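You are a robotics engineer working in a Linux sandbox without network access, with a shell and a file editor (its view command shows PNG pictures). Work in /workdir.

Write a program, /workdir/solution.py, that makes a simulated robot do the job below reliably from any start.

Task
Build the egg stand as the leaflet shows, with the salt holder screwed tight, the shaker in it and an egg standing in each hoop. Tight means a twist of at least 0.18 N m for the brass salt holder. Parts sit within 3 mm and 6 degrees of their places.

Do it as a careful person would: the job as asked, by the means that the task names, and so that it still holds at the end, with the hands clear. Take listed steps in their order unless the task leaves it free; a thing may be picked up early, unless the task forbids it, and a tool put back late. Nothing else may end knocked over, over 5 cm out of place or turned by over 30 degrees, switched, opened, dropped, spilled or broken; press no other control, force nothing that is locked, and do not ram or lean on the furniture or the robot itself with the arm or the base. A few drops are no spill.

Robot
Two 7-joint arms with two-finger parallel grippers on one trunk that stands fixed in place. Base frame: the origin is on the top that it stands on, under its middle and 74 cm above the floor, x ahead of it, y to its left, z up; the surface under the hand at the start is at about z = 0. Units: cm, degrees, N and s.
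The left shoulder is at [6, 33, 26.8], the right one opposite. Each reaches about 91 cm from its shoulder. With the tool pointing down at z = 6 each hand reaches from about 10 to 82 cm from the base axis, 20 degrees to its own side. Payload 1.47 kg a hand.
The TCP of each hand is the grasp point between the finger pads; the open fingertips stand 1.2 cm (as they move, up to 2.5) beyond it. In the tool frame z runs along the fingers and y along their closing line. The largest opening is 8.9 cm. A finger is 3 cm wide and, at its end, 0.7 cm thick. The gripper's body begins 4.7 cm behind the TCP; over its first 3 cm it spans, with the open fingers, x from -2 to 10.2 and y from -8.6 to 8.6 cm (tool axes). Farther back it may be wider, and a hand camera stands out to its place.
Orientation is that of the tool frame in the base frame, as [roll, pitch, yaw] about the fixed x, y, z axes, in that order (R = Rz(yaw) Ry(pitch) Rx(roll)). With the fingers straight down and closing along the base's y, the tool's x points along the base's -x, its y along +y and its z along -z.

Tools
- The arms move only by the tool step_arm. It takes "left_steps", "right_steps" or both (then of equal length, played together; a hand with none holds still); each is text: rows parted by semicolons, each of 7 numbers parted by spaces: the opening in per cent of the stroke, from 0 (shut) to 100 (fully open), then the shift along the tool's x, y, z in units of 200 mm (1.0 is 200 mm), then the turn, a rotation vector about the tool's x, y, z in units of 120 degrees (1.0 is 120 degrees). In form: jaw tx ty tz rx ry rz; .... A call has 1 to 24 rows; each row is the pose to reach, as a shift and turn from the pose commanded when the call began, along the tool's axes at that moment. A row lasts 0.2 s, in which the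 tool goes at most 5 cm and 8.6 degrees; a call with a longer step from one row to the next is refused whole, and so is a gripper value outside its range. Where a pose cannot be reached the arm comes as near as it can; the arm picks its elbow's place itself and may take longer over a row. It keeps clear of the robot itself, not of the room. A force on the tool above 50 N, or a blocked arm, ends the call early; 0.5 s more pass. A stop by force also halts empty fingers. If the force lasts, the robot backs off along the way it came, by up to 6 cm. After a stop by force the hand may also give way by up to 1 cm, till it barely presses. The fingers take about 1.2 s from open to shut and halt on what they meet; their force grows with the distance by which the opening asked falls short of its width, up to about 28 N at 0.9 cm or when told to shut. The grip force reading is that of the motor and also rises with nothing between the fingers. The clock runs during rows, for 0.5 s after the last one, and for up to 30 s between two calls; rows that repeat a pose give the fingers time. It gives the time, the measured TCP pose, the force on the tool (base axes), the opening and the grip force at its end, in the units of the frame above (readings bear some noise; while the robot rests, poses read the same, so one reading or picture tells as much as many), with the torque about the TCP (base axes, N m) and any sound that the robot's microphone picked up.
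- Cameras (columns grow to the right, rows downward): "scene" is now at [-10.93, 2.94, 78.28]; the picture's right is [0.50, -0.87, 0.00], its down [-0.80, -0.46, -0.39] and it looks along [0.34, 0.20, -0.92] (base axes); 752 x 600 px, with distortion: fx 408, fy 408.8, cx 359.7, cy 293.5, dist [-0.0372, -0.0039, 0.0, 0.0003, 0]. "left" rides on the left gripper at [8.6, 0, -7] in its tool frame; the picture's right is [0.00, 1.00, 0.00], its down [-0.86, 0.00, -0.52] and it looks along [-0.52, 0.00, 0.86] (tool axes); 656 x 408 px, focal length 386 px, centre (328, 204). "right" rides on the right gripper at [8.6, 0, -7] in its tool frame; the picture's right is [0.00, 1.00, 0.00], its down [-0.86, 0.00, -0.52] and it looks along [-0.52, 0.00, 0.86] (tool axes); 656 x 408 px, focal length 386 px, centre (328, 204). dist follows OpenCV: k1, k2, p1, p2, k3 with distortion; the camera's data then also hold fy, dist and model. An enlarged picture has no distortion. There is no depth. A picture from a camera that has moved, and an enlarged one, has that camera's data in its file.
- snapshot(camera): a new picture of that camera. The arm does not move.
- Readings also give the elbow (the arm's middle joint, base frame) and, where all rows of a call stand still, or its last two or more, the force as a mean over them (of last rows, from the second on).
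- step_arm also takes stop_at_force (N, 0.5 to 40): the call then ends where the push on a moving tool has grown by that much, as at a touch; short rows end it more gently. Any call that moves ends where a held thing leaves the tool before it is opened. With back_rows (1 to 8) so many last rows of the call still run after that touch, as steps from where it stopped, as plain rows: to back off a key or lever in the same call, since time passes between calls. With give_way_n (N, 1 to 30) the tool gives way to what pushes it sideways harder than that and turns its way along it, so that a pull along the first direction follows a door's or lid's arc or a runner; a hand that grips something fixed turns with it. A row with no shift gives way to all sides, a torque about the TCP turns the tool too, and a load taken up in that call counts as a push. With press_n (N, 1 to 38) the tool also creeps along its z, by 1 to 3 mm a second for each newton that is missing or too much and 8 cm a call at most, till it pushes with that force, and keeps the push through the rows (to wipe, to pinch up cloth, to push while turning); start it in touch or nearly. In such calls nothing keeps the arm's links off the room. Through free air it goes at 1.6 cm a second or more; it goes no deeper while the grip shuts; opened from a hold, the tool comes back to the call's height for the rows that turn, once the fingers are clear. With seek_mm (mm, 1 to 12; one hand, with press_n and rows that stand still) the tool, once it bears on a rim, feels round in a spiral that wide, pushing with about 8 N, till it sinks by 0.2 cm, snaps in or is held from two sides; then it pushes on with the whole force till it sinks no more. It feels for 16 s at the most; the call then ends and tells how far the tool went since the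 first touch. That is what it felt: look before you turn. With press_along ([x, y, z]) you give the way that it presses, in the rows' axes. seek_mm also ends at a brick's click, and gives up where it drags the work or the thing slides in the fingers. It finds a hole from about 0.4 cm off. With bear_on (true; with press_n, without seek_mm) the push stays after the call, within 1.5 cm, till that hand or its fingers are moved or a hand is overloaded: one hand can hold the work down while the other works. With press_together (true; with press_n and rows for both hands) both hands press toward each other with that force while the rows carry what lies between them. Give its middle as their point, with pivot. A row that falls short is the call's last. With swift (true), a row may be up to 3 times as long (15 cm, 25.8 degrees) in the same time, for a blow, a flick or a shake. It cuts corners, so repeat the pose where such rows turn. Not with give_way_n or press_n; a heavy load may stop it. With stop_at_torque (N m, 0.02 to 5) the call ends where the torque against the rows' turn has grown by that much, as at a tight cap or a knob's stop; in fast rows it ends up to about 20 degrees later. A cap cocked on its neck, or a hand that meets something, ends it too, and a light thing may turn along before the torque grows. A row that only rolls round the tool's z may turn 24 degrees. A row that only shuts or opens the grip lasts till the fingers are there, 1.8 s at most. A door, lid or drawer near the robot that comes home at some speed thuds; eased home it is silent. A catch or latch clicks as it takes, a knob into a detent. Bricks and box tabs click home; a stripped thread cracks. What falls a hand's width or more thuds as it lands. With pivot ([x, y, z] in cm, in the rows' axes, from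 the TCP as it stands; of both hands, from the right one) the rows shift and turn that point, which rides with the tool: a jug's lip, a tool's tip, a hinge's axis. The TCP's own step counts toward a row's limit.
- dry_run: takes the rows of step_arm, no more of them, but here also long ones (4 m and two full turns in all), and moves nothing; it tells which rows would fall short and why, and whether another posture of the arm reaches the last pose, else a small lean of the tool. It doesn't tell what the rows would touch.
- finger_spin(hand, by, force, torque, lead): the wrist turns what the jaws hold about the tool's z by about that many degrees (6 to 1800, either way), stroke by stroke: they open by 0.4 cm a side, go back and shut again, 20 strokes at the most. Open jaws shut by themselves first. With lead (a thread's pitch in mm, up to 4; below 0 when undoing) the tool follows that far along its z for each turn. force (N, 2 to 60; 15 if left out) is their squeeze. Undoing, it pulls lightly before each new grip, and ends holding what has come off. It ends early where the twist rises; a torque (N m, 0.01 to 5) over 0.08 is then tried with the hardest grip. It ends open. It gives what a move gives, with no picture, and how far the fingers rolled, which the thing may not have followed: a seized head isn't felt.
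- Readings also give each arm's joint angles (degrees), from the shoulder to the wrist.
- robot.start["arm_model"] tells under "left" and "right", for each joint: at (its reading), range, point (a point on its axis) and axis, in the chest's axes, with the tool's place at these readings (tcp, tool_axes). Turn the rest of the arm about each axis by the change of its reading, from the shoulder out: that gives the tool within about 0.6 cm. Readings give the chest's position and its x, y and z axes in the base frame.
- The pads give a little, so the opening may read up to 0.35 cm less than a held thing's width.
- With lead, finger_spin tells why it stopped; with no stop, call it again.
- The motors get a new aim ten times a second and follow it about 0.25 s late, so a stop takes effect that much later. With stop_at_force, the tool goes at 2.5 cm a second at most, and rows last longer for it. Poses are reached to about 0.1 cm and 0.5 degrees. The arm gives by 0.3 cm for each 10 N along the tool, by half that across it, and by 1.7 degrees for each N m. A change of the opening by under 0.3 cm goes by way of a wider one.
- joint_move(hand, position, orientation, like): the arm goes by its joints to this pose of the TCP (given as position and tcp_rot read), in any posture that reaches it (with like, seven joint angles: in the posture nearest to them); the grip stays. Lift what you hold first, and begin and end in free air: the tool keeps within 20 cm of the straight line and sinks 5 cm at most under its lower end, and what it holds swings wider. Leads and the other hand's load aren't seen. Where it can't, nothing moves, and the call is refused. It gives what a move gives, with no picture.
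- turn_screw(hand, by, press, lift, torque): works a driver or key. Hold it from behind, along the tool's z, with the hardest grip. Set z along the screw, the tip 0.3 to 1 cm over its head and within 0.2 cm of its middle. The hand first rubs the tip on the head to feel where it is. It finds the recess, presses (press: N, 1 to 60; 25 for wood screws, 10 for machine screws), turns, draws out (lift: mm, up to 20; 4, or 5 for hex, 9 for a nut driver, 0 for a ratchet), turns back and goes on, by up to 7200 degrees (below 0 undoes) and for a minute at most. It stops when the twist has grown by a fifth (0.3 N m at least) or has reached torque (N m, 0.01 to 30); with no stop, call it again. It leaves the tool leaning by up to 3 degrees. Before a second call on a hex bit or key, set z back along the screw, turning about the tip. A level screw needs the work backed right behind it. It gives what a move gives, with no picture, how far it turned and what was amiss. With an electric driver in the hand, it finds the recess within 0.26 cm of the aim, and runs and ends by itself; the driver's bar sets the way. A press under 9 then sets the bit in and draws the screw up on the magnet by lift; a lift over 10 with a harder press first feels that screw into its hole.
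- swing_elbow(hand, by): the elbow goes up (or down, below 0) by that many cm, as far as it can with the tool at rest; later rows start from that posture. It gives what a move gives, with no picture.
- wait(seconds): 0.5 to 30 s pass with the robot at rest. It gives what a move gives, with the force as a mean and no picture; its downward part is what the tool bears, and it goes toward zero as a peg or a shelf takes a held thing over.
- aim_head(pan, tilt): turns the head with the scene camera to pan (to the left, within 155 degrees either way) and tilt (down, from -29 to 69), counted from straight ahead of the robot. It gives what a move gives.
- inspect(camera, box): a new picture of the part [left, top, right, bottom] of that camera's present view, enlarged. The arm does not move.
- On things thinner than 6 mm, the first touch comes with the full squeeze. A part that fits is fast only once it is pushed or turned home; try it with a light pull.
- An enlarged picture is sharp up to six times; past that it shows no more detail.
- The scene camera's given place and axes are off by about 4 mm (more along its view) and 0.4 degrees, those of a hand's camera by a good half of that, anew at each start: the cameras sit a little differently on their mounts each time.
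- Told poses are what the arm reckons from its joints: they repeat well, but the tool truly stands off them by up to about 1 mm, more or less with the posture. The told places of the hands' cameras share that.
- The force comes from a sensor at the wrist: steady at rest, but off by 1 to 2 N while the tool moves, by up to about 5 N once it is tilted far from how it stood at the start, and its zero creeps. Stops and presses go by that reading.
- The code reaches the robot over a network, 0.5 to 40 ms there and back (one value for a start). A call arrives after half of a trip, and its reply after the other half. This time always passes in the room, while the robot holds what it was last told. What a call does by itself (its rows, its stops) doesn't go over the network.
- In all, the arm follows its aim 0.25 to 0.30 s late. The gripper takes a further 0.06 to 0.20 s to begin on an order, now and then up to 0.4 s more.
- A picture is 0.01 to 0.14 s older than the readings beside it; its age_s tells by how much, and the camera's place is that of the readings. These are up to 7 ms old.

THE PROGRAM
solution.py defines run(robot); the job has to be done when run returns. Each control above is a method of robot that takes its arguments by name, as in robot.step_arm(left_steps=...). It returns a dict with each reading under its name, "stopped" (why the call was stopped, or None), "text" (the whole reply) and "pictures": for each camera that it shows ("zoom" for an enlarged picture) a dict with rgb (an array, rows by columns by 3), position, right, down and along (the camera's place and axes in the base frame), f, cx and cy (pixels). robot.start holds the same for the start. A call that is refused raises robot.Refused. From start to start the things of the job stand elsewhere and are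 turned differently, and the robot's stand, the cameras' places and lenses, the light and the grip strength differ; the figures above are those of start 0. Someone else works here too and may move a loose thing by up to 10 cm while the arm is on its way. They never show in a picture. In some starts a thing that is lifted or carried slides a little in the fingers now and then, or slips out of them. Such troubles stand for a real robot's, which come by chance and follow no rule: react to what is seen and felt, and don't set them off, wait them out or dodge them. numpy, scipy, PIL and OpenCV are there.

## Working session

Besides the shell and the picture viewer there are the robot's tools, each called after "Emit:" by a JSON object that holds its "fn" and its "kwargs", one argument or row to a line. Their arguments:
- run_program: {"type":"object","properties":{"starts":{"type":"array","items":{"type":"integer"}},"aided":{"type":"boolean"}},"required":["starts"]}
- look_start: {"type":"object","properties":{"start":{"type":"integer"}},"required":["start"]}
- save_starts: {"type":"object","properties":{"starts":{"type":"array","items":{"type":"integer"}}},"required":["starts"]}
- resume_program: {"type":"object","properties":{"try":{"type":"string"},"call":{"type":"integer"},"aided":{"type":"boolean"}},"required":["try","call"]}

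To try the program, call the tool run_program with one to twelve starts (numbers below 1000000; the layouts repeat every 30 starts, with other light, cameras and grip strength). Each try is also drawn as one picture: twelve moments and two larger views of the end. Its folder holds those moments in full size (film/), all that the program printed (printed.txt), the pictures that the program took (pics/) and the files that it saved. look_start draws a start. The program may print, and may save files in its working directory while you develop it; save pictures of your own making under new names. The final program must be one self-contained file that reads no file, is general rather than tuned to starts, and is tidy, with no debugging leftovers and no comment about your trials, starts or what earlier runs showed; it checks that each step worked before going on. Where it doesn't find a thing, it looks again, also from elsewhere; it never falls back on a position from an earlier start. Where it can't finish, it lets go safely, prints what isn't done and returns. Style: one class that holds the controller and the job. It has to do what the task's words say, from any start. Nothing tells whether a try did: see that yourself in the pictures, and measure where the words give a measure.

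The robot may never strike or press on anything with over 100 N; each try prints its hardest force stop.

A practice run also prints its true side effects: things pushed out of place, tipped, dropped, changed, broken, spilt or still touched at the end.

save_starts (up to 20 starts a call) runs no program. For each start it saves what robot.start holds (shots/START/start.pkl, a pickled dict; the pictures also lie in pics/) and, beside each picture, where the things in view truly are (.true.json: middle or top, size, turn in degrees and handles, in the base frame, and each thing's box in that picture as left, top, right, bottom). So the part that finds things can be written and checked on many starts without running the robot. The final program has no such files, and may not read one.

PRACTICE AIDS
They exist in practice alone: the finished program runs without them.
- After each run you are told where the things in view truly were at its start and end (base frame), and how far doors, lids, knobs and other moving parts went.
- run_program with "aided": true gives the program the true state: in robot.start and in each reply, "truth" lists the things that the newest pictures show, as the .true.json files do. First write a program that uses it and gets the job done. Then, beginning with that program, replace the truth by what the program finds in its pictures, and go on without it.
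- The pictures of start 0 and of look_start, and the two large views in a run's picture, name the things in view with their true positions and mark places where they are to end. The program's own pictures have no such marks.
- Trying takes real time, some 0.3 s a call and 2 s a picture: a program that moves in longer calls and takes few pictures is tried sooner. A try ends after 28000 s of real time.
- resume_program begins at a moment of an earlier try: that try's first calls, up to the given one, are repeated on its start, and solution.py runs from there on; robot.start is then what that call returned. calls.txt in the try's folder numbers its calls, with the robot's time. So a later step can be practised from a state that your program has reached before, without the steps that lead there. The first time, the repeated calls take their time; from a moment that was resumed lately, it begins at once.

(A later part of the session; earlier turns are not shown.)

Emit:
{"fn": "run_program", "kwargs": {
  "starts": [19,20,21,23,24,25,26,27,28,29,71,17],
  "aided": true
}}

```text
start 19: the program ran to its end; ended at 815 s after 402 calls; force stops 0; side effects: none; picture: runs/017_start19/film.png
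truly, at the start (base frame, cm): egg stand foot middle [30.6, -10.7, 6.5], turned -80.0 degrees; short brass stem middle [19.7, -18.5, 1.7], turned 4.0 degrees; egg carrier middle [34.0, -33.7, 0.9], turned -94.0 degrees; long black stem middle [41.4, -6.9, 2.3], turned -159.0 degrees; blue salt shaker middle [11.7, 15.3, 3.2], turned 130.0 degrees; boiled egg middle [8.7, 8.5, 2.9], turned 29.0 degrees; boiled egg middle [48.7, 11.8, 2.9], turned -101.0 degrees; boiled egg middle [32.6, 30.6, 2.9], turned -165.0 degrees; boiled egg middle [16.4, -2.2, 2.9], turned 145.0 degrees; boiled egg middle [28.0, 6.0, 2.9], turned -19.0 degrees; boiled egg middle [46.6, 28.0, 2.9], turned 147.0 degrees; brass salt holder middle [7.9, -7.4, 1.8], turned 156.0 degrees; pulp egg flat middle [27.0, 18.0, 0.9], turned -90.0 degrees; egg stand leaflet middle [55.3, -15.9, 13.3], turned -87.0 degrees
truly, at the end (base frame, cm): egg stand foot middle [30.6, -10.8, 6.5], turned -82.0 degrees; short brass stem middle [30.6, -10.8, 3.9], turned 23.0 degrees; egg carrier middle [30.6, -10.8, 6.5], turned -137.0 degrees; long black stem middle [30.6, -10.7, 9.7], turned -175.0 degrees; blue salt shaker middle [30.7, -10.8, 16.8], turned 145.0 degrees; boiled egg middle [29.2, -4.8, 7.7], turned 93.0 degrees; boiled egg middle [24.7, -9.0, 7.7], turned 58.0 degrees; boiled egg middle [35.1, -6.6, 7.7], turned -81.0 degrees; boiled egg middle [26.1, -15.0, 7.7], turned 130.0 degrees; boiled egg middle [32.0, -16.8, 7.7], turned -56.0 degrees; boiled egg middle [36.5, -12.6, 7.7], turned -49.0 degrees; brass salt holder middle [30.6, -10.8, 13.8], turned 34.0 degrees; peg board middle [21.0, -83.5, 1.0], turned -90.0 degrees; new red seal middle [20.0, -54.0, 0.4], turned -90.0 degrees
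The egg stand is built.

start 20: the program ran to its end; ended at 682 s after 345 calls; force stops 0; side effects: none; picture: runs/017_start20/film.png
truly, at the start (base frame, cm): egg stand foot middle [42.2, 5.1, 6.5], turned -8.0 degrees; short brass stem middle [17.2, 2.3, 1.7], turned -31.0 degrees; egg carrier middle [31.9, -17.8, 0.9], turned -74.0 degrees; long black stem middle [28.8, 3.5, 2.3], turned -108.0 degrees; boiled egg middle [11.3, 10.6, 2.9], turned -92.0 degrees; boiled egg middle [7.3, 20.0, 2.9], turned 105.0 degrees; boiled egg middle [34.5, 21.0, 2.9], turned -23.0 degrees; boiled egg middle [41.3, 21.9, 2.9], turned 91.0 degrees; boiled egg middle [21.3, 8.5, 2.9], turned -144.0 degrees; boiled egg middle [47.0, 31.1, 2.9], turned 107.0 degrees; brass salt holder middle [16.0, -10.4, 1.8], turned -54.0 degrees; pulp egg flat middle [32.0, 33.0, 0.9], turned -90.0 degrees; egg stand leaflet middle [61.2, 9.2, 13.3], turned -91.0 degrees; yellow scrap tray middle [43.0, -36.0, 1.3], turned -90.0 degrees; worn brown seal middle [33.0, -39.0, 0.4], turned -90.0 degrees
truly, at the end (base frame, cm): egg stand foot middle [42.2, 5.1, 6.5], turned -8.0 degrees; short brass stem middle [42.1, 5.2, 3.9], turned 37.0 degrees; egg carrier middle [42.2, 5.2, 6.5], turned -60.0 degrees; long black stem middle [42.2, 5.2, 9.7], turned -140.0 degrees; blue salt shaker middle [42.2, 5.2, 16.8], turned 112.0 degrees; boiled egg middle [45.3, 10.6, 7.7], turned -76.0 degrees; boiled egg middle [36.0, 5.2, 7.7], turned -68.0 degrees; boiled egg middle [45.3, -0.2, 7.7], turned 49.0 degrees; boiled egg middle [39.1, 10.6, 7.7], turned -99.0 degrees; boiled egg middle [39.1, -0.2, 7.7], turned 159.0 degrees; boiled egg middle [48.4, 5.2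, 7.7], turned -151.0 degrees; brass salt holder middle [42.2, 5.1, 13.8], turned -71.0 degrees; peg board middle [26.0, -68.5, 1.0], turned -90.0 degrees
The egg stand is built.

start 21: the program ran to its end; ended at 732 s after 373 calls; force stops 0; side effects: none; picture: runs/017_start21/film.png
truly, at the start (base frame, cm): egg stand foot middle [42.2, -15.4, 6.5], turned 175.0 degrees; short brass stem middle [29.1, -12.7, 1.7], turned 114.0 degrees; egg carrier middle [37.2, -35.4, 0.9], turned 57.0 degrees; long black stem middle [29.1, -20.0, 2.3], turned 138.0 degrees; blue salt shaker middle [29.2, -2.4, 3.2], turned 174.0 degrees; boiled egg middle [17.4, 0.9, 2.9], turned 169.0 degrees; boiled egg middle [20.5, -10.3, 2.9], turned -47.0 degrees; boiled egg middle [46.9, -2.7, 2.9], turned -16.0 degrees; boiled egg middle [35.2, -0.8, 2.9], turned 8.0 degrees; boiled egg middle [52.9, 15.2, 2.9], turned 24.0 degrees; boiled egg middle [14.4, 12.3, 2.9], turned -11.0 degrees; egg stand leaflet middle [61.9, -13.0, 13.3], turned -90.0 degrees; pulp egg flat middle [32.0, 13.0, 0.9], turned -90.0 degrees; yellow scrap tray middle [43.0, -56.0, 1.3], turned -90.0 degrees; worn brown seal middle [33.0, -59.0, 0.4], turned -90.0 degrees; new red seal middle [25.0, -59.0, 0.4], turned -90.0 degrees
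truly, at the end (base frame, cm): egg stand foot middle [42.2, -15.4, 6.5], turned 175.0 degrees; short brass stem middle [42.2, -15.4, 3.9], turned 142.0 degrees; egg carrier middle [42.2, -15.4, 6.5], turned 37.0 degrees; long black stem middle [42.2, -15.4, 9.7], turned 148.0 degrees; blue salt shaker middle [42.2, -15.4, 16.8], turned 164.0 degrees; boiled egg middle [47.9, -17.9, 7.7], turned 7.0 degrees; boiled egg middle [41.5, -9.2, 7.7], turned 122.0 degrees; boiled egg middle [37.2, -19.1, 7.7], turned 142.0 degrees; boiled egg middle [36.5, -12.9, 7.7], turned -96.0 degrees; boiled egg middle [47.2, -11.7, 7.7], turned 69.0 degrees; boiled egg middle [42.9, -21.6, 7.7], turned -25.0 degrees; brass salt holder middle [42.2, -15.4, 13.8], turned 47.0 degrees; peg board middle [26.0, -88.5, 1.0], turned -90.0 degrees; new red seal middle [25.0, -59.0, 0.4], turned -90.0 degrees; worn brown seal middle [33.0, -59.0, 0.4], turned -90.0 degrees
The egg stand is built.

start 23: the program ran to its end; ended at 893 s after 454 calls; force stops 0; side effects: none; picture: runs/017_start23/film.png
truly, at the start (base frame, cm): egg stand foot middle [36.9, 13.4, 6.5], turned -97.0 degrees; short brass stem middle [35.0, 2.4, 1.7], turned 155.0 degrees; egg carrier middle [41.1, -11.8, 0.9], turned -76.0 degrees; long black stem middle [22.2, 16.8, 2.3], turned -26.0 degrees; blue salt shaker middle [21.8, 24.7, 3.2], turned -34.0 degrees; boiled egg middle [42.7, 25.5, 2.9], turned -43.0 degrees; boiled egg middle [49.7, 52.1, 2.9], turned -73.0 degrees; boiled egg middle [11.8, 19.8, 2.9], turned -68.0 degrees; boiled egg middle [54.9, 40.9, 2.9], turned -146.0 degrees; boiled egg middle [23.0, 1.8, 2.9], turned -15.0 degrees; brass salt holder middle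 [11.1, -11.3, 1.8], turned 99.0 degrees; egg stand leaflet middle [61.9, 12.0, 13.3], turned -90.0 degrees; pulp egg flat middle [32.0, 38.0, 0.9], turned -90.0 degrees
truly, at the end (base frame, cm): egg stand foot middle [36.9, 13.4, 6.5], turned -97.0 degrees; short brass stem middle [36.9, 13.5, 3.9], turned 169.0 degrees; egg carrier middle [36.9, 13.4, 6.5], turned -52.0 degrees; long black stem middle [37.0, 13.4, 9.7], turned -47.0 degrees; blue salt shaker middle [36.9, 13.5, 16.8], turned -62.0 degrees; boiled egg middle [34.6, 7.7, 7.7], turned 45.0 degrees; boiled egg middle [33.1, 18.4, 7.7], turned -8.0 degrees; boiled egg middle [40.7, 8.5, 7.7], turned -134.0 degrees; boiled egg middle [39.2, 19.2, 7.7], turned -35.0 degrees; boiled egg middle [43.1, 14.2, 7.7], turned 66.0 degrees; boiled egg middle [30.7, 12.6, 7.7], turned 99.0 degrees; brass salt holder middle [36.9, 13.4, 13.8], turned 156.0 degrees; peg board middle [26.0, -63.5, 1.0], turned -90.0 degrees
Setback: the black stem is not where it was seen.
The egg stand is built.

start 24: the program ran to its end; ended at 758 s after 389 calls; force stops 0; side effects: none; picture: runs/017_start24/film.png
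truly, at the start (base frame, cm): egg stand foot middle [34.8, 24.3, 6.5], turned 0.0 degrees; short brass stem middle [15.8, -7.8, 1.7], turned 1.0 degrees; egg carrier middle [38.7, -2.4, 0.9], turned 84.0 degrees; long black stem middle [19.4, 8.7, 2.3], turned 117.0 degrees; blue salt shaker middle [28.5, 10.2, 3.2], turned 7.0 degrees; boiled egg middle [23.7, 25.5, 2.9], turned 82.0 degrees; boiled egg middle [20.9, 18.1, 2.9], turned 102.0 degrees; boiled egg middle [50.5, 50.3, 2.9], turned -123.0 degrees; boiled egg middle [48.1, 25.1, 2.9], turned -90.0 degrees; boiled egg middle [41.6, 37.3, 3.5], turned -95.0 degrees; brass salt holder middle [23.2, -8.7, 1.8], turned 103.0 degrees; pulp egg flat middle [35.1, 41.2, 0.9], turned -95.0 degrees; egg stand leaflet middle [61.9, 17.0, 13.3], turned -90.0 degrees
truly, at the end (base frame, cm): egg stand foot middle [34.8, 24.3, 6.5], turned 0.0 degrees; short brass stem middle [34.8, 24.2, 3.9], turned -26.0 degrees; egg carrier middle [34.8, 24.2, 6.5], turned 82.0 degrees; long black stem middle [34.8, 24.3, 9.7], turned 164.0 degrees; blue salt shaker middle [34.7, 24.2, 16.8], turned 58.0 degrees; boiled egg middle [29.9, 28.0, 7.7], turned 78.0 degrees; boiled egg middle [34.0, 18.1, 7.7], turned 140.0 degrees; boiled egg middle [39.7, 20.5, 7.7], turned 96.0 degrees; boiled egg middle [29.0, 21.9, 7.7], turned -158.0 degrees; boiled egg middle [40.5, 26.6, 7.7], turned -57.0 degrees; boiled egg middle [35.6, 30.4, 7.7], turned -87.0 degrees; brass salt holder middle [34.8, 24.3, 13.8], turned 173.0 degrees; peg board middle [26.0, -58.5, 1.0], turned -90.0 degrees; clear globe middle [23.0, -101.0, 4.6], turned -90.0 degrees
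Setback: the holder is not where it was seen.
The egg stand is built.

start 25: the program ran to its end; ended at 697 s after 345 calls; force stops 0; side effects: none; picture: runs/017_start25/film.png
truly, at the start (base frame, cm): egg stand foot middle [32.7, -3.9, 6.5], turned -87.0 degrees; short brass stem middle [10.1, -11.8, 1.7], turned -55.0 degrees; egg carrier middle [37.6, -24.1, 0.9], turned -2.0 degrees; long black stem middle [32.4, 11.9, 2.3], turned -97.0 degrees; blue salt shaker middle [12.5, -6.6, 3.2], turned -87.0 degrees; boiled egg middle [13.4, 8.6, 2.9], turned 118.0 degrees; boiled egg middle [42.1, 35.2, 2.9], turned 132.0 degrees; boiled egg middle [47.4, 18.6, 2.9], turned -28.0 degrees; boiled egg middle [14.8, 0.2, 2.9], turned -74.0 degrees; boiled egg middle [6.8, 19.2, 2.9], turned -43.0 degrees; boiled egg middle [43.9, 10.6, 2.9], turned 138.0 degrees; brass salt holder middle [21.6, -8.9, 1.8], turned -177.0 degrees; egg stand leaflet middle [61.9, -3.0, 13.3], turned -90.0 degrees; pulp egg flat middle [32.0, 23.0, 0.9], turned -90.0 degrees
truly, at the end (base frame, cm): egg stand foot middle [32.6, -3.9, 6.5], turned -88.0 degrees; short brass stem middle [32.6, -3.9, 3.9], turned -23.0 degrees; egg carrier middle [32.6, -3.9, 6.5], turned 52.0 degrees; long black stem middle [32.5, -3.9, 9.7], turned -85.0 degrees; blue salt shaker middle [32.6, -4.0, 16.8], turned -39.0 degrees; boiled egg middle [30.3, 1.8, 7.7], turned 166.0 degrees; boiled egg middle [36.4, 0.9, 7.7], turned -128.0 degrees; boiled egg middle [38.7, -4.8, 7.7], turned 174.0 degrees; boiled egg middle [28.8, -8.8, 7.7], turned -119.0 degrees; boiled egg middle [26.5, -3.1, 7.7], turned 83.0 degrees; boiled egg middle [34.9, -9.7, 7.7], turned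 66.0 degrees; brass salt holder middle [32.6, -3.9, 13.8], turned 103.0 degrees; peg board middle [26.0, -78.5, 1.0], turned -90.0 degrees
The egg stand is built.

start 26: the program ran to its end; ended at 999 s after 567 calls; force stops 0; side effects: none; picture: runs/017_start26/film.png
truly, at the start (base frame, cm): egg stand foot middle [39.2, 4.0, 6.5], turned -177.0 degrees; short brass stem middle [9.2, 3.6, 1.7], turned -59.0 degrees; egg carrier middle [34.3, -16.9, 0.9], turned -54.0 degrees; long black stem middle [20.8, 4.5, 2.3], turned -151.0 degrees; blue salt shaker middle [22.4, -0.8, 3.2], turned 103.0 degrees; boiled egg middle [25.3, 19.7, 2.9], turned -65.0 degrees; boiled egg middle [47.5, 43.0, 2.9], turned -53.0 degrees; boiled egg middle [22.2, 10.9, 2.9], turned 77.0 degrees; boiled egg middle [31.5, 33.5, 3.2], turned 52.0 degrees; boiled egg middle [42.4, 15.9, 2.9], turned 20.0 degrees; boiled egg middle [11.0, 11.9, 2.9], turned 65.0 degrees; brass salt holder middle [12.9, -18.6, 1.8], turned 127.0 degrees; egg stand leaflet middle [61.9, 7.0, 13.3], turned -90.0 degrees; pulp egg flat middle [28.1, 34.3, 0.9], turned -95.0 degrees; yellow scrap tray middle [43.0, -36.0, 1.3], turned -90.0 degrees
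truly, at the end (base frame, cm): egg stand foot middle [39.2, 4.1, 6.5], turned -177.0 degrees; short brass stem middle [39.2, 4.0, 3.9], turned -104.0 degrees; egg carrier middle [39.3, 4.0, 6.5], turned -15.0 degrees; long black stem middle [39.3, 4.1, 9.7], turned -158.0 degrees; blue salt shaker middle [39.3, 4.0, 16.8], turned 144.0 degrees; boiled egg middle [37.7, 10.0, 7.7], turned 57.0 degrees; boiled egg middle [34.9, -0.3, 7.7], turned -97.0 degrees; boiled egg middle [33.3, 5.7, 7.7], turned 76.0 degrees; boiled egg middle [40.9, -1.9, 7.7], turned 41.0 degrees; boiled egg middle [45.3, 2.4, 7.7], turned 9.0 degrees; boiled egg middle [43.7, 8.4, 7.7], turned 174.0 degrees; brass salt holder middle [39.2, 4.1, 13.8], turned 139.0 degrees; peg board middle [26.0, -68.5, 1.0], turned -90.0 degrees
Setback: the egg does not go down.
Setback: the egg does not go down.
Setback: the hand met something while it brought the egg.
Setback: the egg does not go down.
Setback: the egg is not where it was seen.
The egg stand is built.

start 27: the program ran to its end; ended at 722 s after 374 calls; force stops 0; side effects: none; picture: runs/017_start27/film.png
truly, at the start (base frame, cm): egg stand foot middle [36.4, -11.5, 6.5], turned -86.0 degrees; short brass stem middle [38.2, -42.9, 1.7], turned -122.0 degrees; egg carrier middle [37.5, -30.0, 0.9], turned 8.0 degrees; long black stem middle [13.8, -5.7, 2.3], turned 37.0 degrees; blue salt shaker middle [16.2, -15.8, 3.2], turned -140.0 degrees; boiled egg middle [39.7, 0.3, 2.9], turned 17.0 degrees; boiled egg middle [10.9, 5.6, 2.9], turned -31.0 degrees; boiled egg middle [33.4, 28.6, 2.9], turned -83.0 degrees; boiled egg middle [57.6, 16.1, 2.9], turned -150.0 degrees; pulp egg flat middle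 [32.0, 13.0, 0.9], turned -90.0 degrees; egg stand leaflet middle [61.1, -13.2, 13.3], turned -91.0 degrees
truly, at the end (base frame, cm): egg stand foot middle [36.4, -11.5, 6.5], turned -86.0 degrees; short brass stem middle [36.4, -11.6, 3.9], turned -136.0 degrees; egg carrier middle [36.4, -11.5, 6.5], turned -29.0 degrees; long black stem middle [36.4, -11.5, 9.7], turned 20.0 degrees; boiled egg middle [41.8, -14.5, 7.7], turned 63.0 degrees; boiled egg middle [36.3, -5.3, 7.7], turned -29.0 degrees; boiled egg middle [36.4, -17.7, 7.7], turned -172.0 degrees; boiled egg middle [41.7, -8.3, 7.7], turned -43.0 degrees; boiled egg middle [31.0, -8.4, 7.7], turned 149.0 degrees; boiled egg middle [31.0, -14.6, 7.7], turned -52.0 degrees; brass salt holder middle [36.4, -11.5, 13.8], turned 87.0 degrees; peg board middle [26.0, -88.5, 1.0], turned -90.0 degrees; new red seal middle [25.0, -59.0, 0.4], turned -90.0 degrees; worn brown seal middle [33.0, -59.0, 0.4], turned -90.0 degrees
The egg stand is built.

start 28: the program ran to its end; ended at 741 s after 364 calls; force stops 0; side effects: none; picture: runs/017_start28/film.png
truly, at the start (base frame, cm): egg stand foot middle [37.5, 6.8, 6.5], turned -94.0 degrees; short brass stem middle [26.9, 12.6, 1.7], turned 44.0 degrees; egg carrier middle [39.0, -16.7, 0.9], turned 12.0 degrees; blue salt shaker middle [41.3, 21.1, 3.2], turned -32.0 degrees; boiled egg middle [54.5, 35.0, 2.9], turned 38.0 degrees; boiled egg middle [2.8, 17.6, 2.9], turned 4.0 degrees; boiled egg middle [10.9, 41.8, 2.9], turned -138.0 degrees; boiled egg middle [23.4, 20.2, 2.9], turned -168.0 degrees; brass salt holder middle [11.1, -9.6, 1.8], turned 20.0 degrees; pulp egg flat middle [32.0, 33.0, 0.9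], turned -90.0 degrees; egg stand leaflet middle [61.3, 8.3, 13.3], turned -91.0 degrees
truly, at the end (base frame, cm): egg stand foot middle [37.5, 6.8, 6.5], turned -95.0 degrees; short brass stem middle [37.6, 6.7, 3.9], turned 19.0 degrees; egg carrier middle [37.6, 6.7, 6.5], turned -75.0 degrees; long black stem middle [37.6, 6.7, 9.7], turned -136.0 degrees; blue salt shaker middle [37.6, 6.7, 16.8], turned -13.0 degrees; boiled egg middle [33.2, 2.3, 7.7], turned -109.0 degrees; boiled egg middle [31.6, 8.3, 7.7], turned -122.0 degrees; boiled egg middle [43.6, 5.1, 7.7], turned 122.0 degrees; boiled egg middle [36.0, 12.7, 7.7], turned 36.0 degrees; boiled egg middle [42.0, 11.1, 7.7], turned -102.0 degrees; boiled egg middle [39.2, 0.8, 7.7], turned 18.0 degrees; brass salt holder middle [37.5, 6.8, 13.8], turned 58.0 degrees; peg board middle [26.0, -68.5, 1.0], turned -90.0 degrees
The egg stand is built.

start 29: the program ran to its end; ended at 798 s after 425 calls; force stops 0; side effects: none; picture: runs/017_start29/film.png
truly, at the start (base frame, cm): egg stand foot middle [26.8, -1.8, 6.5], turned -91.0 degrees; short brass stem middle [8.8, -14.9, 1.7], turned -145.0 degrees; egg carrier middle [26.7, -24.0, 0.9], turned -63.0 degrees; long black stem middle [8.8, -19.7, 2.3], turned 5.0 degrees; blue salt shaker middle [2.7, -8.6, 3.2], turned 159.0 degrees; boiled egg middle [9.2, 1.4, 2.9], turned -72.0 degrees; boiled egg middle [42.1, 13.9, 2.9], turned -50.0 degrees; boiled egg middle [39.0, 5.9, 2.9], turned 57.0 degrees; boiled egg middle [38.7, -7.8, 2.9], turned -175.0 degrees; boiled egg middle [32.3, 33.9, 2.9], turned -73.0 degrees; boiled egg middle [15.4, -8.0, 2.9], turned -121.0 degrees; egg stand leaflet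 middle [56.9, -8.0, 13.3], turned -90.0 degrees; pulp egg flat middle [27.0, 18.0, 0.9], turned -90.0 degrees
truly, at the end (base frame, cm): egg stand foot middle [26.9, -1.8, 6.5], turned -91.0 degrees; short brass stem middle [26.9, -1.8, 3.9], turned -143.0 degrees; egg carrier middle [26.8, -1.8, 6.5], turned -38.0 degrees; long black stem middle [26.9, -1.9, 9.7], turned 0.0 degrees; blue salt shaker middle [26.8, -1.8, 16.8], turned 179.0 degrees; boiled egg middle [21.9, 2.0, 7.7], turned -23.0 degrees; boiled egg middle [32.6, 0.5, 7.7], turned -48.0 degrees; boiled egg middle [31.7, -5.7, 7.7], turned -135.0 degrees; boiled egg middle [25.9, -8.0, 7.7], turned 32.0 degrees; boiled egg middle [27.7, 4.3, 7.7], turned -4.0 degrees; boiled egg middle [21.1, -4.2, 7.7], turned -122.0 degrees; brass salt holder middle [26.9, -1.8, 13.8], turned -143.0 degrees; peg board middle [21.0, -83.5, 1.0], turned -90.0 degrees; new red seal middle [20.0, -54.0, 0.4], turned -90.0 degrees
The egg stand is built.

start 71: the program ran to its end; ended at 810 s after 418 calls; force stops 0; side effects: none; picture: runs/017_start71/film.png
truly, at the start (base frame, cm): egg stand foot middle [38.4, 5.2, 6.5], turned -172.0 degrees; egg carrier middle [38.7, -16.4, 0.9], turned 59.0 degrees; blue salt shaker middle [14.1, 4.4, 3.2], turned 147.0 degrees; boiled egg middle [46.9, 41.1, 2.9], turned -27.0 degrees; boiled egg middle [9.1, 15.0, 2.9], turned 34.0 degrees; boiled egg middle [16.5, 20.5, 2.9], turned -81.0 degrees; boiled egg middle [42.1, 21.8, 2.9], turned 76.0 degrees; boiled egg middle [51.5, 32.9, 2.9], turned -133.0 degrees; brass salt holder middle [21.8, 13.1, 1.8], turned 121.0 degrees; egg stand leaflet middle [61.9, 7.0, 13.3], turned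 -90.0 degrees; pulp egg flat middle [32.0, 33.0, 0.9], turned -90.0 degrees
truly, at the end (base frame, cm): egg stand foot middle [38.4, 5.2, 6.5], turned -172.0 degrees; short brass stem middle [38.4, 5.1, 3.9], turned 172.0 degrees; egg carrier middle [38.3, 5.2, 6.5], turned 37.0 degrees; long black stem middle [38.3, 5.2, 9.7], turned 55.0 degrees; blue salt shaker middle [38.3, 5.2, 16.8], turned 86.0 degrees; boiled egg middle [33.4, 1.5, 7.7], turned -91.0 degrees; boiled egg middle [44.0, 2.8, 7.7], turned -57.0 degrees; boiled egg middle [37.6, 11.4, 7.7], turned 16.0 degrees; boiled egg middle [32.6, 7.6, 7.7], turned 21.0 degrees; boiled egg middle [39.1, -0.9, 7.7], turned 96.0 degrees; boiled egg middle [43.3, 9.0, 7.7], turned 31.0 degrees; brass salt holder middle [38.4, 5.2, 13.8], turned 94.0 degrees; peg board middle [26.0, -68.5, 1.0], turned -90.0 degrees
The egg stand is built.

start 17: the program ran to its end; ended at 901 s after 464 calls; force stops 0; side effects: none; picture: runs/017_start17/film.png
truly, at the start (base frame, cm): egg stand foot middle [38.9, 27.8, 6.5], turned 126.0 degrees; short brass stem middle [20.3, 35.7, 1.7], turned -11.0 degrees; egg carrier middle [39.4, 3.7, 0.9], turned 97.0 degrees; blue salt shaker middle [16.9, 12.4, 3.2], turned -142.0 degrees; boiled egg middle [13.1, 42.2, 2.9], turned 73.0 degrees; boiled egg middle [7.5, 57.5, 2.9], turned 136.0 degrees; boiled egg middle [44.6, 64.2, 2.9], turned 106.0 degrees; boiled egg middle [15.2, 23.2, 2.9], turned -73.0 degrees; boiled egg middle [47.4, 55.2, 2.9], turned -23.0 degrees; boiled egg middle [46.9, 46.2, 2.9], turned 54.0 degrees; brass salt holder middle [21.7, -5.0, 1.8], turned 4.0 degrees; pulp egg flat middle [32.0, 53.0, 0.9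], turned -90.0 degrees; egg stand leaflet middle [61.9, 27.0, 13.3], turned -90.0 degrees; yellow scrap tray middle [43.0, -16.0, 1.3], turned -90.0 degrees
truly, at the end (base frame, cm): egg stand foot middle [38.9, 27.8, 6.5], turned 125.0 degrees; short brass stem middle [38.8, 27.8, 3.9], turned -23.0 degrees; egg carrier middle [38.9, 27.8, 6.5], turned 52.0 degrees; long black stem middle [38.8, 27.8, 9.7], turned 72.0 degrees; blue salt shaker middle [38.8, 27.7, 16.8], turned 169.0 degrees; boiled egg middle [35.1, 22.9, 7.7], turned -119.0 degrees; boiled egg middle [36.6, 33.5, 7.7], turned 141.0 degrees; boiled egg middle [45.0, 26.9, 7.7], turned 50.0 degrees; boiled egg middle [32.7, 28.6, 7.7], turned -44.0 degrees; boiled egg middle [41.2, 22.0, 7.7], turned -113.0 degrees; boiled egg middle [42.7, 32.7, 7.7], turned -178.0 degrees; brass salt holder middle [38.9, 27.8, 13.8], turned 34.0 degrees; clear globe middle [23.0, -91.0, 4.6], turned -90.0 degrees
The egg stand is built.
```

```bash
cd /workdir; N=22 python3 dev/sum.py 017 | cut -c1-165
```

```text
== 017_start17 end t 901.3 cpu 128.206733744 roll 1450.0 tilts [0, 1, 0, 0, 1, 3] other 0 noway 0
   brass stem 65 t153 step_arm r {'stop_at_force': 6.0} p[39.27, 27.41, 16.29] F[-0.2, -1.2, 0.0] M[0.01, -0.04, -0.02] w2.24 g17.0 stopped in row 14 (right hand): 
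   black stem 123 t239 step_arm r {'stop_at_force': 6.0} p[38.68, 27.88, 17.05] F[-0.3, 1.1, -1.0] M[-0.17, -0.05, 0.01] w2.28 g17.6 stopped in row 15 (right hand):
   black stem 127 t243 step_arm r {'stop_at_force': 7.5} p[38.69, 27.92, 17.13] F[0.3, -0.3, 0.6] M[-0.08, -0.03, 0.0] w2.28 g17.9 stopped in row 8 (right hand): th
   review 1 black stem [38.8 27.89 9.58] tilt 0.0 err [-0. 0.09 -0.12] truetilt 0 sup 0.70 score 0.55
   274 REFUSED joint_move it found no way there; nothing moved [ 76. -5. 0. 88. -12. 88. -126.] [22. 12. 45.] from [72.3, -4.4, 1.5, 122.5, 16.1, 55.2, 111.7] [15
   275 REFUSED joint_move it found no way there; nothing moved [ 35. 2. 35. 112. -7. 52. -158.] [26. 17. 27.] from [72.3, -4.4, 1.5, 122.5, 16.1, 55.2, 111.7] [15
   279 REFUSED joint_move it found no way there; nothing moved [ 50. 39. 35. 82. -40. 64. -91.] [28. 28. 15.] from [52.7, 46.2, 34.2, 66.9, -40.7, 71.3, -96.9] [30.8
   281 REFUSED joint_move it found no way there; nothing moved [ 57. 19. 0. 109. 15. 42. 130.] [36. 18. 15.] from [48.2, 13.9, 36.0, 63.0, -23.3, 101.0, -108.9] [25.
   282 REFUSED joint_move it found no way there; nothing moved [48. 34. 0. 84. 17. 61. 93.] [44. 18. 15.] from [48.2, 13.9, 36.0, 63.0, -23.3, 101.0, -108.9] [25.06,
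   CARRY None tilt -15 yaw 7 call 282
   CARRY [30. 0. 0.] table tilt -15 yaw -68 call 284
   321 DRY right hand would fall short: row 3, 4, 5 (row 3: the arm would meet the robot's body; short by 0.9 cm and 0.0 degrees; no clear posture reaches the last p
   PICK egg [12.93 42.35 -0. ] left cost 7.4 tilt 60 yaw 79 cpu 1.4 call 375
   grip egg [33.23 18.59 14.23] tilt 0.1 err [ 0.03 0.09 -0.17] truetilt 0 moved [ 0.05 -0.02 0.31] turned 0.0 True
   REVIEW-BAD 4 egg [36.57 33.54 7.67] tilt 5.0 err [-0.03 0.04 -0.03] truetilt 4 sup 0.90 score 0.88
   REVIEW-BAD 3 egg [36.56 33.53 7.68] tilt 4.9 err [-0.04 0.03 -0.02] truetilt 4 sup 0.92 score 0.95
   PICK egg [36.57 33.78 4.84] left cost 7.2 tilt 15 yaw 56 cpu 1.5 call 432
== 017_start19 end t 815.4 cpu 101.463423531 roll 1572.0 tilts [4, 1, 0, 2, 2, 2] other 0 noway 0
   review 1 brass stem [ 30.6 -10.94 3.87] tilt 0.0 err [ 0. -0.14 -0.03] truetilt 0 sup 0.72 score 0.54
   black stem 114 t216 step_arm l {'stop_at_force': 6.0} p[30.39, -10.79, 17.2] F[0.1, 0.0, 0.7] M[0.04, -0.03, -0.01] w2.12 g13.4 stopped in row 14 (left hand): th
   review 1 black stem [ 30.59 -10.92 9.47] tilt 0.0 err [ 0.09 -0.22 -0.23] truetilt 0 sup 0.74 score 0.40
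   grip egg [24.17 -9.64 14.11] tilt 0.1 err [-0.03 -0.14 -0.19] truetilt 1 moved [-0.29 0.14 0.13] turned 0.2 True
   REVIEW-BAD 4 egg [ 32. -17.01 7.58] tilt 5.6 err [-0. -0.21 -0.12] truetilt 4 sup 0.82 score 0.83
   REVIEW-BAD 3 egg [ 32.02 -16.99 7.62] tilt 4.2 err [ 0.02 -0.19 -0.08] truetilt 4 sup 0.92 score 0.88
   REVIEW-BAD 4 egg [ 32. -17.01 7.54] tilt 5.0 err [ 0. -0.21 -0.16] truetilt 2 sup 0.84 score 0.77
== 017_start20 end t 682.5 cpu 79.873587259 roll 1450.0 tilts [1, 0, 1, 0, 2, 1] other 0 noway 0
   review 1 brass stem [42.32 5.09 3.85] tilt 0.0 err [ 0.22 -0.01 -0.05] truetilt 0 sup 0.67 score 0.54
== 017_start21 end t 731.9 cpu 87.611972268 roll 1450.0 tilts [0, 0, 1, 1, 2, 1] other 0 noway 0
   black stem 114 t215 step_arm l {'stop_at_force': 6.0} p[41.99, -15.59, 17.23] F[0.8, 0.3, 0.5] M[0.03, 0.14, 0.0] w2.12 g13.8 stopped in row 13 (left hand): the 
   REVIEW-BAD 1 black stem [ 42.18 -15.62 9.74] tilt 0.0 err [-0.02 -0.22 0.04] truetilt 0 sup 0.66 score 0.39
   PICK holder [ 19.18 -45.73 -0. ] left cost 7.1 tilt 30 yaw 49 cpu 2.2 call 131
   CARRY [ 30. -30. 0.] table tilt 30 yaw 51 call 143
   sight True egg [46.9 -2.86 2.85] tilt 0.0 err [ 0. -0.16 -0.05] truetilt 0 sup 0.92 score 0.53
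   grip egg [ 36.32 -12.93 14.35] tilt 0.2 err [ 0.02 -0.13 0.05] truetilt 1 moved [0.3 0.07 0.06] turned 0.1 True
   sight True egg [14.48 12.25 2.82] tilt 0.0 err [ 0.08 -0.05 -0.08] truetilt 0 sup 0.89 score 0.49
   grip egg [41.75 -9.35 14.35] tilt 0.2 err [ 0.05 -0.15 -0.05] truetilt 0 moved [ 0.27 -0.12 0.1 ] turned 0.1 True
== 017_start23 end t 892.6 cpu 119.941564072 roll 1450.0 tilts [2, 1, 0, 3, 0, 1] other 0 noway 0
   SIGHT refuted black stem [25.26 41.44 2.31] tilt 0.0 err [ 3.06 24.64 0.01] truetilt 0
   Setback: the black stem is not where it was seen.
   LOOK AGAIN [25.26 41.44 2.31] call 99
   199 REFUSED joint_move it found no way there; nothing moved [ 47. 35. 35. 91. -22. 61. 68.] [22. 25. 13.] from [41.6, 10.7, 36.2, 102.4, -6.8, 69.2, 59.9] [19.54,
   316 REFUSED joint_move it found no way there; nothing moved [ 2. 25. -35. 123. 31. 95. 6.] [35. 39. 10.] from [12.5, 32.6, -71.0, 125.5, 14.3, 105.3, 156.2] [19.0
   318 REFUSED joint_move it found no way there; nothing moved [-14. 23. -18. 119. 17. 100. 12.] [32. 42. 12.] from [13.5, 19.4, -71.5, 123.3, 7.0, 110.8, 165.1] [19
   grip egg [31.72 4.08 14.23] tilt 0.0 err [ 0.02 0.18 -0.07] truetilt 2 moved [ 0. -0.03 0.29] turned 0.0 True
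   REVIEW-BAD 4 egg [39.26 19.34 7.63] tilt 4.5 err [ 0.06 0.14 -0.07] truetilt 3 sup 0.88 score 0.85
   REVIEW-BAD 4 egg [43.06 14.38 7.61] tilt 4.3 err [ 0.06 0.18 -0.09] truetilt 4 sup 0.93 score 0.94
   REVIEW-BAD 3 egg [43.06 14.36 7.66] tilt 4.2 err [ 0.06 0.16 -0.04] truetilt 4 sup 0.96 score 0.97
   REVIEW-BAD 4 egg [39.24 19.34 7.61] tilt 4.1 err [ 0.04 0.14 -0.09] truetilt 3 sup 0.90 score 0.84
== 017_start24 end t 758.4 cpu 96.284611286 roll 1450.0 tilts [1, 4, 2, 1, 0, 2] other 0 noway 0
   review 1 brass stem [34.64 24.25 3.74] tilt 0.0 err [-0.16 0.05 -0.16] truetilt 0 sup 0.87 score 0.46
   SIGHT refuted holder [23.22 -8.73 1.79] tilt 0.0 err [-5.78 5.67 -0.01] truetilt 0
   Setback: the holder is not where it was seen.
   LOOK AGAIN [23.22 -8.73 1.79] call 132
   STUDY egg [41.46 37.26 3.45] tilt 0.2 err [-0.14 -0.04 -0.05] truetilt 0 score 0.90
   sight False egg [41.46 37.26 3.45] tilt 0.2 err [-0.14 -0.04 -0.05] truetilt 0 sup 0.96 score 0.90
   REVIEW-BAD 4 egg [33.85 18.1 7.63] tilt 4.2 err [-0.15 0. -0.07] truetilt 4 sup 0.90 score 0.89
== 017_start25 end t 696.8 cpu 78.264195513 roll 1526.0 tilts [2, 2, 0, 3, 0, 1] other 0 noway 0
   HEIGHT brass stem [32.55 -3.97 4.19] tilt 0.2 err [-0.15 -0.07 -0.21] truetilt 0 moved [-0.06 0. 0.11]
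   review 1 brass stem [32.44 -3.99 3.83] tilt 0.0 err [-0.26 0.01 -0.07] truetilt 0 sup 0.76 score 0.55
   black stem 121 t223 step_arm r {'stop_at_force': 10.0} p[32.85, -3.95, 16.0] F[-0.1, -0.2, -0.4] M[0.03, 0.0, -0.01] w2.28 g27.0 stopped in row 4 (right hand): t
   HEIGHT black stem [32.76 -4.04 13.87] tilt 0.2 err [-0.04 -0.04 -0.03] truetilt 1 moved [0. 0. 0.]
== 017_start26 end t 998.5 cpu 119.064732976 roll 1450.0 tilts [3, 2, 2, 2, 1, 0] other 0 noway 3
   CARRY [ 30. -12.5 0. ] table tilt 15 yaw -0 call 149
   holder 183 t318 step_arm l {'stop_at_force': 3.75} p[39.43, 4.03, 16.53] F[-0.6, -0.5, -0.2] M[0.12, -0.01, 0.01] w4.08 g20.7 stopped in row 5 (left hand): t
   holder 187 t321 step_arm l {'stop_at_force': 4.5} p[39.43, 4.04, 16.55] F[-0.8, -0.6, -0.3] M[0.09, -0.05, 0.0] w4.08 g21.6 stopped in row 5 (left hand): the
   holder 191 t325 step_arm l {'stop_at_force': 5.25} p[39.39, 4.07, 16.32] F[-0.3, -0.5, 0.1] M[0.1, -0.05, -0.01] w4.08 g21.0 stopped in row 9 (left hand): th
   stand foot [39.57 3.97 6.44] tilt 0.0 err [ 0.37 -0.13 -0.06] truetilt 0 yaw 45.2 True [('egg stand', 0, -177.0), ('egg carri', 0, -15.0)]
   stand foot [39.56 4.01 6.44] tilt 0.0 err [ 0.36 -0.09 -0.06] truetilt 0 yaw 45.2 True [('egg stand', 0, -177.0), ('egg carri', 0, -15.0)]
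   grip egg [42.47 -6.75 14.35] tilt 0.2 err [-0.03 -0.05 0.05] truetilt 16 moved [-0.03 0.04 -0.02] turned 0.1 True
   grip egg [41.1 -2.09 9.22] tilt 0.4 err [-0. -0.19 0.22] truetilt 16 moved [ 0.12 -0. -0.2 ] turned 0.2 True
   grip egg [41.08 -2.06 8.3 ] tilt 0.1 err [ 0.08 -0.36 0.3 ] truetilt 15 moved [ 0.1 0.02 -0.18] turned 0.1 True
   egg 380 t743 step_arm r {'stop_at_force': 2.5} p[41.01, -2.09, 9.32] F[1.7, -1.4, 0.9] M[0.05, 0.0, 0.0] w4.44 g10.8 stopped in row 3 (right hand): the fo
   grip egg [40.96 -2.04 8.48] tilt 0.2 err [ 0.06 -0.34 0.38] truetilt 15 moved [ 0.01 0.01 -0.02] turned 0.0 True
   grip egg [41.01 -1.96 8.58] tilt 0.2 err [ 0.01 -0.36 0.38] truetilt 15 moved [ 0.05 0.03 -0.05] turned 0.1 True
   egg 388 t751 step_arm r {'stop_at_force': 3.5} p[41.16, -1.98, 9.32] F[0.7, -1.1, 0.4] M[-0.04, 0.07, 0.02] w4.44 g11.4 stopped in row 6 (right hand): the
   grip egg [41.11 -2. 8.53] tilt 0.3 err [ 0.11 -0.4 0.43] truetilt 15 moved [ 0.02 -0.01 -0.02] turned 0.1 True
   egg 392 t755 step_arm r {'stop_at_force': 4.0} p[41.13, -2.02, 9.27] F[0.4, -0.9, 0.7] M[0.03, 0.05, 0.02] w4.44 g10.8 stopped in row 5 (right hand): the 
   grip egg [41.08 -2.02 8.44] tilt 0.6 err [ 0.08 -0.42 0.44] truetilt 15 moved [-0.03 -0.01 0.05] turned 0.1 True
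   egg 396 t759 step_arm r {'stop_at_force': 4.5} p[41.02, -2.07, 9.29] F[0.9, -1.6, 0.8] M[0.0, 0.04, 0.02] w4.44 g10.3 stopped in row 5 (right hand): the f
   grip egg [40.97 -2.05 8.4 ] tilt 0.2 err [ 0.07 -0.35 0.3 ] truetilt 15 moved [0.01 0. 0.05] turned 0.0 True
   Setback: the egg does not go down.
   grip egg [46.07 -3.5 14.61] tilt 0.3 err [ 0.57 -0.3 0.61] truetilt 15 moved [ 0.18 0.02 -0.32] turned 0.1 True
   grip egg [41.01 -1.95 9.07] tilt 0.4 err [ 0.61 -0.25 0.57] truetilt 15 moved [ 0.02 -0.02 -0.03] turned 0.1 True
   grip egg [41.07 -1.97 9. ] tilt 0.2 err [ 0.67 -0.27 0.6 ] truetilt 15 moved [ 0.04 0. -0.04] turned 0.1 True
== 017_start27 end t 722.1 cpu 85.887303713 roll 1450.0 tilts [1, 3, 2, 2, 1, 0] other 0 noway 0
   REVIEW-BAD 1 egg [ 36.58 -17.83 7.76] tilt 4.2 err [ 0.08 -0.13 0.06] truetilt 5 sup 0.98 score 0.77
   REVIEW-BAD 3 egg [ 36.53 -17.79 7.73] tilt 4.6 err [ 0.03 -0.09 0.03] truetilt 5 sup 0.88 score 0.75
== 017_start28 end t 740.8 cpu 89.587364738 roll 1451.0 tilts [2, 3, 3, 2, 0, 3] other 0 noway 0
   brass stem 62 t146 step_arm r {'stop_at_force': 6.0} p[36.89, 6.89, 16.18] F[-0.2, 0.4, -1.4] M[-0.02, 0.03, -0.02] w2.27 g20.9 stopped in row 13 (right hand): t
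   brass stem 68 t153 step_arm r {'stop_at_force': 10.0} p[36.9, 6.91, 15.12] F[-0.2, -0.5, -1.1] M[0.02, 0.01, 0.0] w2.27 g20.6 stopped in row 5 (right hand): the 
   HEIGHT brass stem [37.57 6.68 13.02] tilt 0.2 err [-0.03 -0.02 -0.28] truetilt 1 moved [-0.07 -0. 0.11]
   review 1 brass stem [37.62 6.61 3.86] tilt 0.0 err [ 0.02 -0.09 -0.04] truetilt 0 sup 0.77 score 0.50
   PICK egg [10.73 41.93 -0.01] left cost 8.8 tilt -30 yaw -125 cpu 1.1 call 322
== 017_start29 end t 798.2 cpu 97.158757135 roll 1450.0 tilts [2, 3, 1, 3, 3, 1] other 0 noway 0
   HEIGHT carrier [26.8 -1.69 6.49] tilt 0.1 err [ 0. 0.11 -0.01] truetilt 0 moved [-0.06 -0. 0.4 ]
   black stem 112 t208 step_arm l {'stop_at_force': 6.0} p[27.53, -1.59, 16.95] F[0.8, 0.5, 0.5] M[0.02, 0.0, 0.01] w2.13 g21.1 stopped in row 12 (left hand): the f
   black stem 116 t212 step_arm l {'stop_at_force': 7.5} p[27.55, -1.58, 16.92] F[0.7, 0.7, 0.0] M[-0.02, 0.03, 0.02] w2.13 g21.9 stopped in row 6 (left hand): the 
   black stem 120 t216 step_arm l {'stop_at_force': 9.0} p[27.55, -1.59, 16.91] F[0.6, 0.4, -0.2] M[0.02, 0.05, -0.01] w2.13 g21.7 stopped in row 6 (left hand): the
   black stem 124 t219 step_arm l {'stop_at_force': 10.5} p[27.49, -1.61, 16.97] F[0.7, 0.3, 0.8] M[0.02, 0.05, -0.01] w2.13 g22.1 stopped in row 7 (left hand): the
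   PICK holder [ 13.38 -43.24 -0. ] left cost 7.6 tilt 45 yaw 32 cpu 1.5 call 135
   140 DRY left hand would fall short: row 4, 5 (row 4: the arm would meet the robot's body; short by 0.9 cm and 0.0 degrees; no clear posture reaches the last pose 
   PICK holder [ 13.55 -43.09 -0.03] right cost 10.3 tilt 60 yaw 14 cpu 2.8 call 140
   CARRY [43. 31. 0.] table tilt 60 yaw -83 call 165
   grip egg [32.14 -5.44 14.34] tilt 0.4 err [-0.06 0.16 -0.06] truetilt 4 moved [0.02 0.15 0. ] turned 0.2 True
   grip egg [31.58 -5.58 8.98] tilt 0.5 err [-0.02 0.12 -0.02] truetilt 4 moved [-0.03 0.02 0.02] turned 0.2 True
   REVIEW-BAD 1 egg [31.74 -5.57 7.69] tilt 5.1 err [-0.06 0.13 -0.01] truetilt 8 sup 0.90 score 0.92
   REVIEW-BAD 3 egg [31.79 -5.55 7.66] tilt 6.7 err [-0.01 0.15 -0.04] truetilt 8 sup 0.94 score 0.91
   grip egg [28.07 4.65 13.95] tilt 0.2 err [-0.13 0.05 -0.05] truetilt 0 moved [-0.34 0.1 0.3 ] turned 0.1 True
== 017_start71 end t 810.1 cpu 104.670238808 roll 1450.0 tilts [0, 1, 0, 0, 2, 0] other 0 noway 0
   review 1 brass stem [38.53 5.2 3.89] tilt 0.0 err [ 0.13 -0. -0.01] truetilt 0 sup 0.72 score 0.49
   holder 145 t263 step_arm r {'stop_at_force': 3.75} p[38.37, 5.21, 16.31] F[0.3, -0.9, -0.8] M[-0.14, -0.01, -0.01] w4.07 g22.8 stopped in row 6 (right hand):
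   grip egg [32.35 8.52 13.66] tilt 0.2 err [-0.05 0.12 -0.14] truetilt 1 moved [-0.54 -0.04 0.48] turned 0.0 True
   egg 261 t556 joint_move r p[15.07, 13.8, 19.33] F[-0.5, -0.4, -0.9] M[0.07, -0.04, 0.0] w6.05 g0.0 stopped (left hand): the arm was blocked (arm near the
   grip egg [37.11 16.56 13.93] tilt 0.1 err [ 0.01 -0.04 0.03] truetilt 0 moved [ 0.35 -0.03 0.36] turned 0.0 True
   REVIEW-BAD 1 egg [44. 2.91 7.69] tilt 4.7 err [ 0. 0.11 -0.01] truetilt 3 sup 0.93 score 0.96
   REVIEW-BAD 4 egg [39.1 -0.83 7.74] tilt 4.3 err [-0. 0.07 0.04] truetilt 2 sup 0.85 score 0.78
   REVIEW-BAD 4 egg [44.03 2.9 7.74] tilt 4.6 err [0.03 0.1 0.04] truetilt 3 sup 0.94 score 0.95
   REVIEW-BAD 3 egg [44.04 2.88 7.76] tilt 4.1 err [0.04 0.08 0.06] truetilt 3 sup 0.88 score 0.91
   REVIEW-BAD 4 egg [44.04 2.92 7.74] tilt 4.0 err [0.04 0.12 0.04] truetilt 1 sup 0.88 score 0.92
```

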